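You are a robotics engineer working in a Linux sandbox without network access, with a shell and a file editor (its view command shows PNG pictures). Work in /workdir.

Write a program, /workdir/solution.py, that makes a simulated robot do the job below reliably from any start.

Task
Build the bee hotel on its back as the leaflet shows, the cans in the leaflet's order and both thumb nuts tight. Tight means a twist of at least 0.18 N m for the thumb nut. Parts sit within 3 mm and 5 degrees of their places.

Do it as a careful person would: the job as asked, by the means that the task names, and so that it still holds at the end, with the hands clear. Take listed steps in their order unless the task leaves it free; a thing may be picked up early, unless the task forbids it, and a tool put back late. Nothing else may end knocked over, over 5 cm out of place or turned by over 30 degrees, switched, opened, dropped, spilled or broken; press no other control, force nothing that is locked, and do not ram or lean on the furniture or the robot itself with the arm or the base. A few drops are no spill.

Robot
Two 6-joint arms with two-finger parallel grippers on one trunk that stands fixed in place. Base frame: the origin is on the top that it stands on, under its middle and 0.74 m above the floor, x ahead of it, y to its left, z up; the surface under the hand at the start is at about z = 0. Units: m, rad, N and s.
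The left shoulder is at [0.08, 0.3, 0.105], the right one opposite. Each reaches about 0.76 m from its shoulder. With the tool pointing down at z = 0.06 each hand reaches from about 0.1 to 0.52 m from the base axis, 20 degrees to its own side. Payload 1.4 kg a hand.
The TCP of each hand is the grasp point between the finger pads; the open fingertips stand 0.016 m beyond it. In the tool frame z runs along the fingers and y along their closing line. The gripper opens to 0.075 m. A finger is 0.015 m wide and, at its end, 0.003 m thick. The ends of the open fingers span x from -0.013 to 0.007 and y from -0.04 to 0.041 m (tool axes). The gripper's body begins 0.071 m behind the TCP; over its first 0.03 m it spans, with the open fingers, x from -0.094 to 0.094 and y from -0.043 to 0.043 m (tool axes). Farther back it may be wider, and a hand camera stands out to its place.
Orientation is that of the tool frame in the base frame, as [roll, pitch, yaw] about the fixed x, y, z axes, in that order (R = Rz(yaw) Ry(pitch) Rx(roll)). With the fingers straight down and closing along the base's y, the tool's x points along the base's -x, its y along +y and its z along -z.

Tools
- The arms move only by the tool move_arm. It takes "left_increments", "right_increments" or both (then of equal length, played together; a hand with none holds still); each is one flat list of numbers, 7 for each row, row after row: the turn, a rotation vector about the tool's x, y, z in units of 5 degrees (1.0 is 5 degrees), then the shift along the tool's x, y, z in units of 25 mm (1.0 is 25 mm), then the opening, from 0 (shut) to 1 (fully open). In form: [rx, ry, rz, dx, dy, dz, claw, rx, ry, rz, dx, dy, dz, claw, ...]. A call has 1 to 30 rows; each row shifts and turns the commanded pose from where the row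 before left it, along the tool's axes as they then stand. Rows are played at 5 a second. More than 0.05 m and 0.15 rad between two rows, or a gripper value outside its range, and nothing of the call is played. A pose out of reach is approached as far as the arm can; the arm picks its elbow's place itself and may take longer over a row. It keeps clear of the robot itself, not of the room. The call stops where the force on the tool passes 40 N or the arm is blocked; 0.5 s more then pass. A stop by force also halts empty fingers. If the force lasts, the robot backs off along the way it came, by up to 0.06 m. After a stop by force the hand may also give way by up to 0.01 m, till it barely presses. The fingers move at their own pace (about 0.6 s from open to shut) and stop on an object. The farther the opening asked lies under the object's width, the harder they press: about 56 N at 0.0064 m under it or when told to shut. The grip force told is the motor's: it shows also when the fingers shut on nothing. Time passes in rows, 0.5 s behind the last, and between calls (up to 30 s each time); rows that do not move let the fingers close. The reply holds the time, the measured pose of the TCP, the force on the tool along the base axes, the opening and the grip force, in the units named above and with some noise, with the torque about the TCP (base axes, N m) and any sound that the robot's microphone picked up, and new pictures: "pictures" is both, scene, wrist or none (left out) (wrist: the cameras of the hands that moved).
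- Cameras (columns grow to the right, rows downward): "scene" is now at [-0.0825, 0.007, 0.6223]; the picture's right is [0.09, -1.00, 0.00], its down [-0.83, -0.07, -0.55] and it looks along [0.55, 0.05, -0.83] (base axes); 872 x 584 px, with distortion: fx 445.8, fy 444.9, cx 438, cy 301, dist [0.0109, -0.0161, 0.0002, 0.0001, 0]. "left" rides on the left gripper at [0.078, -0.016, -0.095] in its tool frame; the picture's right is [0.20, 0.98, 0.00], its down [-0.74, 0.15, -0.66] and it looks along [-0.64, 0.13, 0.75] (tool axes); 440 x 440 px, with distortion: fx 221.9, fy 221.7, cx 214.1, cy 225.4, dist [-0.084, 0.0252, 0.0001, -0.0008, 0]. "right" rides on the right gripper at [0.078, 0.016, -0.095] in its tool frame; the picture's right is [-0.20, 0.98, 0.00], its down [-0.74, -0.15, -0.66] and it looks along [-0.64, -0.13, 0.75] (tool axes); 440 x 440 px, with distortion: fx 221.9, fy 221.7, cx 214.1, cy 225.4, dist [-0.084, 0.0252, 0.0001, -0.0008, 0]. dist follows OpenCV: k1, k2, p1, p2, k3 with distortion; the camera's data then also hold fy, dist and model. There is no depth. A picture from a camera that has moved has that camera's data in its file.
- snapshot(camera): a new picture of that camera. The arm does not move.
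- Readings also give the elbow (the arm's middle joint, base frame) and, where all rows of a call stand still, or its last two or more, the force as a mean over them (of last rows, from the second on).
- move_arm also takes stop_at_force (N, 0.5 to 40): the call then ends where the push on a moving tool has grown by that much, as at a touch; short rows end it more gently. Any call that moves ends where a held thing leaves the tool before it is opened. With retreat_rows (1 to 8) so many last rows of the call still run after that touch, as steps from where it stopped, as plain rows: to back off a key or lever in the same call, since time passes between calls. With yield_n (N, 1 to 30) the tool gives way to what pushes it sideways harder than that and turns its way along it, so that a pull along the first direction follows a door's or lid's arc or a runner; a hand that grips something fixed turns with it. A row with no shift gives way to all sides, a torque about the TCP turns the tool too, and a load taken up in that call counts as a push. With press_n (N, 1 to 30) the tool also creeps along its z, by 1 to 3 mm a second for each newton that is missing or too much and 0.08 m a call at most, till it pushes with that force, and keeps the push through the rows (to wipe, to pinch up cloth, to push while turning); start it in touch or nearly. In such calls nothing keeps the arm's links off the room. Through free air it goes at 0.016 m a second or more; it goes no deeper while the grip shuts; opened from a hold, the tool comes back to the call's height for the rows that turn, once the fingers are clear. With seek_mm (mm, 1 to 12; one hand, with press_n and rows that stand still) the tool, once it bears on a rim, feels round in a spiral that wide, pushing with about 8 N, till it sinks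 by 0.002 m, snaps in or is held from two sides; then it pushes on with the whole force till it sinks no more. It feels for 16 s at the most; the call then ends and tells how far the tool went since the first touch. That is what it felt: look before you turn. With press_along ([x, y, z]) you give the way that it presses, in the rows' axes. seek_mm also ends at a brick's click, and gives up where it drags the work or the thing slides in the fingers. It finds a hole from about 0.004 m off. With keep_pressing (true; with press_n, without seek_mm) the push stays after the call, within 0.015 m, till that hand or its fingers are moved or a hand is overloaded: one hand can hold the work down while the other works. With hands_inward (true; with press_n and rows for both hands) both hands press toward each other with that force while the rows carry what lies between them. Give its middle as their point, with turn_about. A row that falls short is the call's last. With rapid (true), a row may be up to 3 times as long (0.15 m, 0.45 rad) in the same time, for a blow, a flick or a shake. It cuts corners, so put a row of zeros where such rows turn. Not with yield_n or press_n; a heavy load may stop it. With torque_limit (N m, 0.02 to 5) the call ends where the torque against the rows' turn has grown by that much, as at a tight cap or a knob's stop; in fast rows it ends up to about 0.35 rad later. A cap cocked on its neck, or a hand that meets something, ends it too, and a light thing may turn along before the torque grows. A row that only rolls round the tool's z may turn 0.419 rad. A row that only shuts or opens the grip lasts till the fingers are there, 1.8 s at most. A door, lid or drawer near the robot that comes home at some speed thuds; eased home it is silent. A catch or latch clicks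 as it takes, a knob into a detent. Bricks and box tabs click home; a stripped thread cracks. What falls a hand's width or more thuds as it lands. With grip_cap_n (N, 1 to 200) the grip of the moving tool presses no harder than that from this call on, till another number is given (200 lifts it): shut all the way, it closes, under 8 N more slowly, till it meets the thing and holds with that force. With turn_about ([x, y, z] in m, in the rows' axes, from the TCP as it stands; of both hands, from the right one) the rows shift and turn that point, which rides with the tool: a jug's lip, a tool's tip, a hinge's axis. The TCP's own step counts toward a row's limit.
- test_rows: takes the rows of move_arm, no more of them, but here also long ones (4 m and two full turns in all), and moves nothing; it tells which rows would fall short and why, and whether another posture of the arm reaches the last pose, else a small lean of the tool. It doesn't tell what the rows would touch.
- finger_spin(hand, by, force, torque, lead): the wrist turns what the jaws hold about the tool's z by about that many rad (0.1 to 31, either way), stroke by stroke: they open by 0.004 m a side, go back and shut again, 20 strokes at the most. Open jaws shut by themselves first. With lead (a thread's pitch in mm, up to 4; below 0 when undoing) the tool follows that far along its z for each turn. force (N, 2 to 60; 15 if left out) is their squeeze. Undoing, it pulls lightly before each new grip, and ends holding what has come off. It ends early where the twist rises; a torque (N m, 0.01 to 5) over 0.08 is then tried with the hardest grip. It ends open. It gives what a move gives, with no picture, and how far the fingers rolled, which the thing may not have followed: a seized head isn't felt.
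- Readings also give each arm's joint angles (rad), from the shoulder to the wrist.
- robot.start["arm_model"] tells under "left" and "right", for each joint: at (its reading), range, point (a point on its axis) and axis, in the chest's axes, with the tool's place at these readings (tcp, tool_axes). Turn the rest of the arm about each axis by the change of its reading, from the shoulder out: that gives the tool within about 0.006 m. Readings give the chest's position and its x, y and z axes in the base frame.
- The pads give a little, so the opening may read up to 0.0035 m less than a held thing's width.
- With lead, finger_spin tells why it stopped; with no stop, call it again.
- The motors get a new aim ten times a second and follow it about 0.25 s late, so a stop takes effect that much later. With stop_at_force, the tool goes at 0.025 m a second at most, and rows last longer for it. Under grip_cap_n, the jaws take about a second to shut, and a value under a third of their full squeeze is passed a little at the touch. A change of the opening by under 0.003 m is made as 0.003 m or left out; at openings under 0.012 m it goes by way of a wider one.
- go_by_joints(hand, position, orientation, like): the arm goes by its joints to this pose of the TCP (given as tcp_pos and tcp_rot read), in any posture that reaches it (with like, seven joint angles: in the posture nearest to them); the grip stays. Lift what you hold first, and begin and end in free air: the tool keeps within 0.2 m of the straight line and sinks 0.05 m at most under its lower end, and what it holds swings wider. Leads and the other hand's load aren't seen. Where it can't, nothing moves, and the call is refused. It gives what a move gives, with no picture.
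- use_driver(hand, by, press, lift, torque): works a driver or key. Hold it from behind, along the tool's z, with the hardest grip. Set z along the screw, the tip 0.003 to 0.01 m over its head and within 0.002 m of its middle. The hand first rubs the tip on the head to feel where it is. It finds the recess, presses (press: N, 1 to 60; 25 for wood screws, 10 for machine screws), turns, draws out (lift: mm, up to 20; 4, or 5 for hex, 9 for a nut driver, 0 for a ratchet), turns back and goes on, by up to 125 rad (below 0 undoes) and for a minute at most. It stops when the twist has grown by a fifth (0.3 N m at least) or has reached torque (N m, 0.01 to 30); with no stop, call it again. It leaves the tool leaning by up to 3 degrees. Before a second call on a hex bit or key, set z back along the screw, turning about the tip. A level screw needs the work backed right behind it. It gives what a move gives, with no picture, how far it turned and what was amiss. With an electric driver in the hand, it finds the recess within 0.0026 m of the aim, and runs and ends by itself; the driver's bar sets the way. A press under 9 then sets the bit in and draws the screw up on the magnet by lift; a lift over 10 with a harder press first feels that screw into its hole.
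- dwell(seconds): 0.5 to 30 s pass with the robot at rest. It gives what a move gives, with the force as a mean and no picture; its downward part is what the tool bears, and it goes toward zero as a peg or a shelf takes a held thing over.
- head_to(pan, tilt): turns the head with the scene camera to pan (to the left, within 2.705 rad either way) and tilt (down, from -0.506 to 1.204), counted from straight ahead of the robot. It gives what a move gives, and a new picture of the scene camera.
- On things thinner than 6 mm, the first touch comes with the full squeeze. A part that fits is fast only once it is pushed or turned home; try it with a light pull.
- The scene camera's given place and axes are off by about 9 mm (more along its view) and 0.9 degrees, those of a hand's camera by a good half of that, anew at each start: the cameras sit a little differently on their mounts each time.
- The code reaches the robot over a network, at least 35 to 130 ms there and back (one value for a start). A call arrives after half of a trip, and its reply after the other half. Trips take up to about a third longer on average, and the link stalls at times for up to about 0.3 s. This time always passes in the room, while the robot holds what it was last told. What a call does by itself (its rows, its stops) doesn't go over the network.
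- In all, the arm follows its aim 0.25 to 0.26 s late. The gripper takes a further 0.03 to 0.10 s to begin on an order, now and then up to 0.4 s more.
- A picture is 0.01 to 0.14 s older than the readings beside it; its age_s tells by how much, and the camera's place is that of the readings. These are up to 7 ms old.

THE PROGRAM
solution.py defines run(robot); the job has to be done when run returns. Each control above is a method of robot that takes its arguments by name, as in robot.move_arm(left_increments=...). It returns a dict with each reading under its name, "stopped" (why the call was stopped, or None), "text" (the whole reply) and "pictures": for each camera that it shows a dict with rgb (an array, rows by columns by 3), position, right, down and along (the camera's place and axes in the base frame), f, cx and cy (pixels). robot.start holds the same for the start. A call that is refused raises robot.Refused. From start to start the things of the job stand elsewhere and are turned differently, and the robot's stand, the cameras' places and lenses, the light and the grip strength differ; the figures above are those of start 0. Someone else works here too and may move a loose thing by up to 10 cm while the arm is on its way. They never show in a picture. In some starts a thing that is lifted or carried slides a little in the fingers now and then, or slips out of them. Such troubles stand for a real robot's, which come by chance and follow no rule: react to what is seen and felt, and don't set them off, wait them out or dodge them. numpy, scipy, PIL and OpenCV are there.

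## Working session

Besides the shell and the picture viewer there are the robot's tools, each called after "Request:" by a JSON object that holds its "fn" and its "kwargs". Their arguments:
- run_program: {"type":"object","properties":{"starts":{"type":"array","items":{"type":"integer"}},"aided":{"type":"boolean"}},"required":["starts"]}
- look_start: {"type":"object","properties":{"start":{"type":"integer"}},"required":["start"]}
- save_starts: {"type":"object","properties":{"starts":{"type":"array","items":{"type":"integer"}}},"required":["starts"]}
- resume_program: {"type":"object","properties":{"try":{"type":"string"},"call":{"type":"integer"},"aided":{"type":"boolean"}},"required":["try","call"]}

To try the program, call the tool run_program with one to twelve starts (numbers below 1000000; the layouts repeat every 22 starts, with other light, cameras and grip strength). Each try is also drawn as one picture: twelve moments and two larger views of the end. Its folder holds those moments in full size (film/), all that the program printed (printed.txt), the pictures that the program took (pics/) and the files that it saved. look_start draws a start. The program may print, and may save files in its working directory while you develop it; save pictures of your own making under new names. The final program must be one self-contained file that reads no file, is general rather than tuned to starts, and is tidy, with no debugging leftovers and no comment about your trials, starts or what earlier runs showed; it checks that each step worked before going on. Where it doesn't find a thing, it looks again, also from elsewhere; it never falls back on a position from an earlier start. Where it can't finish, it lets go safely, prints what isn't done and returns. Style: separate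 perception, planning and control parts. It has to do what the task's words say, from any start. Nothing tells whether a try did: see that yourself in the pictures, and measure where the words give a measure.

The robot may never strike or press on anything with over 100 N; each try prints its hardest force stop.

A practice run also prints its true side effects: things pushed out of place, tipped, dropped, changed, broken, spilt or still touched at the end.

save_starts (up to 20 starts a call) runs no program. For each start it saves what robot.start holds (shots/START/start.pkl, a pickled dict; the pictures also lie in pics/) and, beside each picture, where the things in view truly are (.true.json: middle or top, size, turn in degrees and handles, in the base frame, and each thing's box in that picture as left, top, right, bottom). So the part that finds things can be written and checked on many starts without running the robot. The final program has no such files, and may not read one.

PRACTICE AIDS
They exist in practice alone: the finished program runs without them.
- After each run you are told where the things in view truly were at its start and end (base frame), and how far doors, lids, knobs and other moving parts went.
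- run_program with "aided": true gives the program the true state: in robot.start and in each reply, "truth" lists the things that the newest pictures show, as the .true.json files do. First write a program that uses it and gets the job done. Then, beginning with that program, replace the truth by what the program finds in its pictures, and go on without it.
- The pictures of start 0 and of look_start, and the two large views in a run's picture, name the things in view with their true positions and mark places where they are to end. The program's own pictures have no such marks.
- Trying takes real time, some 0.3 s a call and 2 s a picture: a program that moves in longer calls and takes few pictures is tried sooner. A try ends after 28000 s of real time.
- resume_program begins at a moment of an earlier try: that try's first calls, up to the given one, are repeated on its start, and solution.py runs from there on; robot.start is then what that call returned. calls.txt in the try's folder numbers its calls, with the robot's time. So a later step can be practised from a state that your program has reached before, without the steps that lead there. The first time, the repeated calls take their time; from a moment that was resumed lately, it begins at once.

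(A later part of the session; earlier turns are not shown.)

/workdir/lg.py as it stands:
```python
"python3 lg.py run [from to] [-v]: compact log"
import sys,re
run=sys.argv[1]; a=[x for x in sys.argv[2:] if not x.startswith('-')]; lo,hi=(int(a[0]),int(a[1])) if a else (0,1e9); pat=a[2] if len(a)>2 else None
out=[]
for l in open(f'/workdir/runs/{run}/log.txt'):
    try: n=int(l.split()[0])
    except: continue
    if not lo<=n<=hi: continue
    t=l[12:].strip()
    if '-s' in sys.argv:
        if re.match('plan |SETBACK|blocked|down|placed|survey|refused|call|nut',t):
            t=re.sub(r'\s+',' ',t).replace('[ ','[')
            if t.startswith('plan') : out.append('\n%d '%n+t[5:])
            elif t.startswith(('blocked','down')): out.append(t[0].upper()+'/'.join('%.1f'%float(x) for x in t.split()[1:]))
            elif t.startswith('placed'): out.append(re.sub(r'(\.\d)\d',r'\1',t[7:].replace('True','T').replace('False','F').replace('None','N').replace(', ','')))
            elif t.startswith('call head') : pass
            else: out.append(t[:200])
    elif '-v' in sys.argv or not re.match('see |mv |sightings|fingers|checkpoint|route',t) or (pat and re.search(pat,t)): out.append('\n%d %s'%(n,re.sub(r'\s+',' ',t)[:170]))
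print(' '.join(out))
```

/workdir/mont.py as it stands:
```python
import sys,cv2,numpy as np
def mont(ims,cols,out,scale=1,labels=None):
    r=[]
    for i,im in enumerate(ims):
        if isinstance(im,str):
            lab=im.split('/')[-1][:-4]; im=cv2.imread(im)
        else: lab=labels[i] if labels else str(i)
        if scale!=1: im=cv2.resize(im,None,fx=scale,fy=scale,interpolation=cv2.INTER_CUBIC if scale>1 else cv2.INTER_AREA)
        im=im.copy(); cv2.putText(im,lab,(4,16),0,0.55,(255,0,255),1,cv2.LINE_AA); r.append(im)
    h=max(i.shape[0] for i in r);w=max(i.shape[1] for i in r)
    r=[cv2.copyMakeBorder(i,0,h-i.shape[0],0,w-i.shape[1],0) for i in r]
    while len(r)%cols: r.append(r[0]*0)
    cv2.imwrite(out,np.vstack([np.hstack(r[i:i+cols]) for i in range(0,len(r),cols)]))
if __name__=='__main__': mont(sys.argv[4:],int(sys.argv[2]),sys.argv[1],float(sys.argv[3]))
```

```bash
cd /workdir && python3 lg.py 015_start1 -s | head -6 | cut -c1-700; python3 lg.py 015_start1 22 62 "see left divider|see right divider" | cut -c1-150
```

```text
survey ['blue', 'yellow', 'red'] [] 
23 divider left 1.31 direct B-7.9/-7.4 B-8.4/-7.0 B-30.8/-30.6 B-6.0/-4.9 B-7.8/-7.4 B-7.5/-6.7 B-6.6/-6.0 B-2.4/-0.8 B-0.9/0.2 B-5.2/-3.6 B-7.5/-7.3 B-1.4/-0.8 SETBACK the divider does not go in B-4.5/-3.2 D2.1/2.4 [TT] [0.0 -0.7 0.1 -0.7 -0.2 3.0] SETBACK the divider does not sit right 
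169 divider right 2.49 direct D-2.7/-1.8 [TT] [0.3 0.0 -0.1 0.3 0.4 -2.2] 
205 divider left 1.35 direct B0.8/1.9 B-7.3/-6.6 B-6.8/-6.3 B-7.7/-7.3 B-1.2/0.1 B-4.8/-3.4 B-29.7/-29.7 B-39.6/-38.7 B-6.7/-5.8 B-4.7/-2.9 D5.8/5.8 [TT] [0.0 -0.5 -0.1 -0.7 0.0 4.6] SETBACK the divider does not sit right 
341 divider right 15.01 direct D1.2/1.3 [TT] [0.1 -0.6 -0.0 -0.4 -0.7 2. ] 
370 block left 1.06 direct D-0.0/0.4 [TT] [-0.0 -0.4 0.0 -0.6 0.7 0.7] 

22 survey ['blue', 'yellow', 'red'] [] 
23 plan divider left 1.31 direct 
26 see left divider 0.73 s2 n46 [-0.14 0.04 0.53 | 0.2 -0.1 0.0] 
26 pick divider left [True, True] (438.6 257.4 8.0 y12.8 l0.1) pitch 12.00 
27 settle 0.84 -1.32 
28 see left divider 0.66 s0 n40 [0.01 -0.04 0.02 | -0.1 -0.0 -0.0] 
28 pick divider left [True, True] (438.6 257.3 8.0 y12.9 l0.1) pitch 12.00 
30 settle 0.49 0.97 
31 width 7.00 
33 see left divider 0.63 s1 n31 [0.28 -0.23 -0.14 | -0.0 0.2 -0.0] 
33 held [True] (0.2 2.9 50.9 y90.1 l167.7) 
33 place divider (394.0 -0.8 9.6 y-0.7 l0.0) clear 46.00 
35 see left divider 0.56 s0 n30 [0.17 -0.14 0.05 | -0.0 0.1 0.1] 
35 see left divider 0.70 s2 n30 [1.13 -0.40 0.08 | -0.0 0.7 -0.8] loose 1 
36 settle 1.22 -0.45 
37 see left divider 0.69 s1 n29 [0.65 -0.17 0.02 | 0.0 0.4 -0.0] 
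38 settle 0.75 1.41 
39 settle 0.49 -2.16 
40 settle 0.51 -0.81 
42 see left divider 0.75 s1 n30 [0.58 -0.05 0.03 | 0.1 0.4 0.5] 
42 enter 0.77 2.19 
43 enter 0.93 3.60 
43 blocked -7.92 -7.40 
45 see left divider 0.79 s1 n30 [0.28 -0.09 0.02 | -0.0 0.2 0.2] 
46 settle 0.47 0.33 
48 see left divider 0.82 s0 n30 [0.04 -0.06 0.00 | -0.0 0.0 0.4] 
48 enter 1.04 2.32 
49 enter 2.13 3.97 
49 blocked -8.45 -7.03 
51 see left divider 0.83 s0 n30 [-0.18 -0.04 -0.02 | -0.1 -0.1 0.2] 
52 settle 1.19 0.31 
53 settle 1.18 0.66 
54 settle 1.19 0.38 
55 see left divider 0.83 s0 n30 [-0.17 -0.03 0.01 | -0.1 -0.1 0.2] 
56 settle 0.69 0.62 
57 settle 0.97 -1.42 
58 settle 0.83 -0.19 
60 see left divider 0.82 s0 n29 [-0.18 -0.02 0.01 | -0.1 -0.1 0.2] 
60 enter 1.04 2.41 
61 enter 1.61 1.70 
62 enter 1.60 -0.27
```

```bash
cd /workdir && python3 lg.py 015_start1 40 70 "mv" | grep -v settle | cut -c1-170 | sed 's/bias \[[^]]*\]//' | head -50;  python3 lg.py 015_start1 150 172 "mv|see left div" | grep -v settle | cut -c1-170 | sed 's/bias \[[^]]*\]//' | tail -32
```

```text
40 mv l d [-0.01 0.11 -0.68 0.6 0.24 0.05] err [-0.07 0.11 -0.31 0.19 -0.03 -0.04]  F [-1.8, 2.0, -1.6] 
41 mv l d [-0.01 -0.53 2.51 -2.13 0.05 0.01] err [ 0.01 0.26 -0.31 0.16 0.13 0.03]  F [2.3, -1.6, 0.5] 
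42 enter 0.77 2.19 
43 mv l d [-0.23 -0.49 2.65 -2.3 -0.73 -0.24] err [-0.02 0.08 0.66 -0.69 -0.28 0.04]  F [1.6, -1.4, 1.4] 
43 enter 0.93 3.60 
43 blocked -7.92 -7.40 
44 mv l d [-0.01 1.11 -5.43 4.48 -0.02 -0.01] err [ 0.01 0.14 -0.76 0.62 -0.03 0.04]  F [-2.9, 1.9, -1.6] 
46 mv l d [-0.14 -0.23 0.93 -0.94 -0.5 0.08] err [-0.04 -0.22 0.29 -0.14 0.02 -0.09]  F [2.3, -1.5, 0.5] 
47 mv l d [-0.02 -0.71 2.96 -2.32 0.03 -0.13] err [-0.06 0.27 -0.06 -0.01 -0.03 0.17]  F [1.8, -2.6, 0.6] 
48 enter 1.04 2.32 
49 mv l d [-0.15 -0. 1.97 -1.75 -0.13 0.23] err [ 0.05 -0.04 0.73 -0.8 0.65 0.04]  F [-0.6, 0.2, 1.3] 
49 enter 2.13 3.97 
49 blocked -8.45 -7.03 
50 mv l d [-0.01 1.08 -5.57 4.61 -0.01 -0.04] err [ 0.16 0.17 -0.62 0.82 0.09 0.08]  F [-1.2, 0.6, -0.4] 
52 mv l d [ 0.54 0.22 0.58 -0.42 1.04 -0.2 ] err [-0.01 -0.14 0.31 -0.39 0.18 0.06]  F [-0.2, 0.0, 0.8] 
53 mv l d [-0.07 -0.26 0.32 -0.38 0.19 0.15] err [ 0.07 -0.23 0.46 -0.52 0.17 0.01]  F [-0.5, -0.2, -0.3] 
54 mv l d [-0.07 -0.23 0.46 -0.52 0.17 0.01] err [ 0.11 -0.05 0.18 -0.31 0.23 0.06]  F [1.3, -0.5, 0.7] 
56 mv l d [ 0.1 0.25 -0.17 -0.03 0.31 0.06] err [-0.11 -0.03 0.19 -0.3 0.09 -0.1 ]  F [-2.5, 2.8, -1.0] 
57 mv l d [ 0.11 -0.09 0.25 -0.32 0.1 -0.17] err [ 0.02 -0.08 -0.28 0.07 0.19 -0.02]  F [1.7, -1.5, 0.4] 
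58 mv l d [ 0.04 -0.09 -0.34 0.17 0.2 -0.02] err [ 0.09 -0.17 0.12 -0.22 0.06 -0.07]  F [0.2, -0.2, -1.5] 
59 mv l d [ 0.1 -0.71 2.88 -2.52 0.06 -0.02] err [ 0.02 0.31 -0.04 -0.15 0.06 -0.18]  F [2.4, -1.8, 1.4] 
60 enter 1.04 2.41 
61 mv l d [ 0.08 0.26 1.69 -1.62 0.15 -0.2 ] err [ 0.03 -0.02 0.34 -0.54 -0.08 -0.14]  F [-0.8, -0.1, 0.8] 
61 enter 1.61 1.70 
62 mv l d [ 0.04 -0.51 3.51 -3.33 -0.19 -0.12] err [ 0.08 -0.02 -0.11 -0.13 0.05 -0.21]  F [1.7, -1.1, 1.1] 
62 enter 1.60 -0.27 
63 mv l d [ 0.1 -0.24 3. -3.02 -0.06 -0.19] err [-0. 0.57 -0.2 -0.2 -0.17 -0.26]  F [3.2, -0.7, 3.7] 
63 enter 1.67 3.41 
63 blocked -30.82 -30.59 
64 mv l d [ -0.09 1.73 -11.69 10.13 -0.06 -0.09] err [ 0.05 0.16 -0.43 0.52 -0.13 -0.08]  F [-1.8, 2.3, -1.8] 
66 mv l d [ 0.34 0.47 0.22 -0.31 -0.07 0.16] err [ 0.01 0.31 -0.47 0.7 -0.06 -0.31]  F [2.0, -0.9, 0.9] 
67 mv l d [ 0. 0.31 -0.53 0.8 -0.02 -0.38] err [-0.02 -0.27 0.14 -0.11 -0.03 0.15]  F [-0.4, 0.4, -0.4] 
68 mv l d [-0.03 -0.89 2.92 -2.41 -0.01 0.23] err [ 0.14 -0.47 0.78 -0.58 0.04 -0.02]  F [2.7, -1.8, 0.2] 
69 enter 0.56 0.16 
70 mv l d [-0. -0.6 2.54 -2.06 0.22 0.01] err [-0.02 0.45 0.48 -0.5 0.07 0.11]  F [2.0, -0.4, 2.5] 
70 enter 0.29 6.06 
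70 blocked -6.03 -4.94

150 see left divider 0.83 s0 n30 [-0.08 0.00 -0.00 | 0.0 -0.1 0.0] 
151 mv l d [ 0.09 1.62 -1.19 0.52 0.14 0.32] err [-0.02 0.1 0.4 -0.08 0.06 -0.11]  F [-3.0, 3.8, -2.6] 
152 mv l d [ 0. 0.09 0.46 -0.18 0.07 -0.19] err [ 0.07 0.16 -0.41 0.71 0.15 0.03]  F [1.0, -2.5, 1.3] 
153 mv l d [ 0.01 0.16 -0.47 0.81 0.15 0.08] err [-0.01 -0.24 1. -0.66 0.11 0.11]  F [-2.7, 2.1, -0.9] 
154 see left divider 0.86 s0 n30 [-0.06 -0.00 -0.00 | 0.0 -0.0 0.1] 
155 mv l d [ 0. -0.28 0.96 -0.67 0.17 0.14] err [ 0.05 -0.38 1.02 -0.59 0.14 -0.1 ]  F [1.9, -1.0, 0.8] 
156 mv l d [ 0.02 -0.38 1.01 -0.59 0.14 -0.18] err [ 0.01 -0.08 -0.16 -0.15 0.13 0.1 ]  F [2.6, -2.3, 1.3] 
157 mv l d [ 0.04 -0.08 -0.22 -0.15 0.13 0.18] err [ 0.01 -0.18 -0. -0.24 0.1 -0.07]  F [-0.3, 0.0, -0.4] 
158 mv l d [ 0.06 -0.93 3.23 -2.67 0.1 -0.14] err [-0.02 0.3 -0.66 0.18 -0.06 0.03]  F [2.1, -3.0, 1.2] 
159 see left divider 0.86 s0 n30 [-0.09 -0.00 -0.00 | 0.0 -0.1 0.1] 
159 enter 1.74 -0.44 
160 mv l d [ 0.02 -0.09 1.52 -1.58 -0.04 0.18] err [ 0.1 0.23 -1.02 0.54 0.04 -0.01]  F [1.9, -1.3, 0.4] 
160 enter 1.57 -2.38 
161 mv l d [ 0.09 -0.36 2.54 -2.42 0.01 -0.04] err [-0.01 -0.33 0.4 -0.61 -0.05 0.07]  F [2.4, -1.8, 0.6] 
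161 enter 1.73 -0.17 
162 mv l d [ 0.02 -0.73 3.82 -3.63 0.02 0.08] err [ 0.03 0.41 -0.19 -0.18 -0.01 0.01]  F [1.4, -0.7, -0.6] 
162 enter 1.36 2.33 
163 mv l d [ 0.04 0.34 2.85 -3.05 0.01 0.04] err [-0.11 0.36 0.08 -0.35 -0.09 -0.1 ]  F [0.9, -0.9, 6.7] 
163 enter 1.32 2.35 
163 down 2.13 2.35 
164 mv l d [ 0. 0. -0.13 0.18 -0.08 0. ] err [-0.06 0.26 -0.46 0.42 -0.14 0.03]  F [-0.7, -0.1, -0.2] 
166 mv l d [-0.07 0.98 -8.27 7.42 -0.08 -0.05] err [-0.01 -0.06 -0.41 -0.06 0.02 0.05]  F [-3.4, 2.3, -1.2] 
167 see left divider 0.70 s1 n43 [0.06 -0.56 -0.02 | 0.3 0.0 -0.0] 
167 placed [True, True] [ 0.04 -0.75 0.12 -0.77 -0.2 3.01] 
167 SETBACK the divider does not sit right 
168 mv l d [-0.05 0.32 -8.84 6.87 0.01 0.01] err [-0.12 0.51 -1.72 0.84 -0.15 -0.07]  F [3.6, -2.5, 1.1] 
169 plan divider right 2.49 direct 
170 mv l d [-107.39 -43.5 47.6 1.68 9.94 47.83] err [ 0.42 0.45 -0.68 -0. -0.01 0.38]  F [1.8, 0.9, 0.5] 
172 mv r d [105.99 32.23 -26.05 -19.22 -14.51 -47.75] err [-0.14 -0.28 0.69 -0.14 0.03 -0.4 ]  F [-1.7, -1.6, -0.8]
```

```bash
cd /workdir && ls runs/015_start1/ov | head -40 | tr '\n' ' '; python3 mont.py tmp/a.png 2 0.8 runs/015_start1/ov/0{35,42,48}_left.jpg runs/015_start1/ov/168_left.jpg
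```

```text
000_left.jpg 000_right.jpg 000_scene.jpg 004_scene.jpg 006_scene.jpg 008_scene.jpg 010_right.jpg 012_right.jpg 014_right.jpg 018_left.jpg 020_left.jpg 022_left.jpg 023_scene.jpg 026_left.jpg 028_left.jpg 033_left.jpg 035_left.jpg 037_left.jpg 042_left.jpg 045_left.jpg 048_left.jpg 051_left.jpg 055_left.jpg 060_left.jpg 065_left.jpg 069_left.jpg 072_left.jpg 075_left.jpg 078_left.jpg 081_left.jpg 084_left.jpg 088_left.jpg 091_left.jpg 094_left.jpg 098_left.jpg 1002_right.jpg 1006_right.jpg 1011_right.jpg 1017_right.jpg 101_left.jpg [ WARN:0@0.027] global loadsave.cpp:275 findDecoder imread_('runs/015_start1/ov/168_left.jpg'): can't open/read file: check file path/integrity
Traceback (most recent call last):
  File "/workdir/mont.py", line 14, in <module>
    if __name__=='__main__': mont(sys.argv[4:],int(sys.argv[2]),sys.argv[1],float(sys.argv[3]))
                             ~~~~^^^^^^^^^^^^^^^^^^^^^^^^^^^^^^^^^^^^^^^^^^^^^^^^^^^^^^^^^^^^^^
  File "/workdir/mont.py", line 8, in mont
    if scale!=1: im=cv2.resize(im,None,fx=scale,fy=scale,interpolation=cv2.INTER_CUBIC if scale>1 else cv2.INTER_AREA)
                    ~~~~~~~~~~^^^^^^^^^^^^^^^^^^^^^^^^^^^^^^^^^^^^^^^^^^^^^^^^^^^^^^^^^^^^^^^^^^^^^^^^^^^^^^^^^^^^^^^^
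cv2.error: OpenCV(4.12.0) /io/opencv/modules/imgproc/src/resize.cpp:4208: error: (-215:Assertion failed) !ssize.empty() in function 'resize'
```

View /workdir/tmp/a.png

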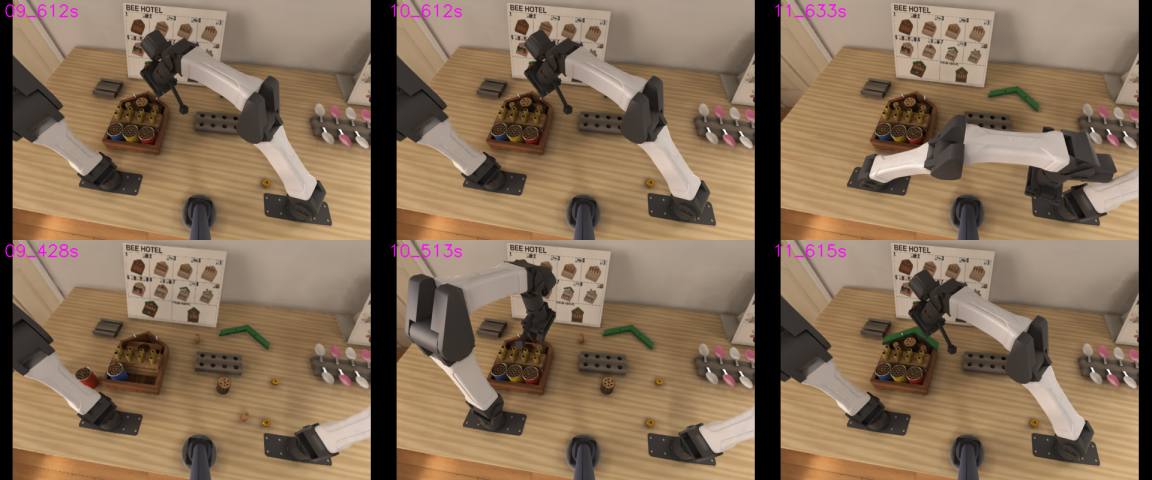

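```bash
cd /workdir && python3 mont.py tmp/a.png 2 0.85 runs/015_start1/ov/0{28,35}_left.jpg runs/015_start1/ov/159_left.jpg runs/015_start1/ov/167_left.jpg
```

```text
(no output)
```

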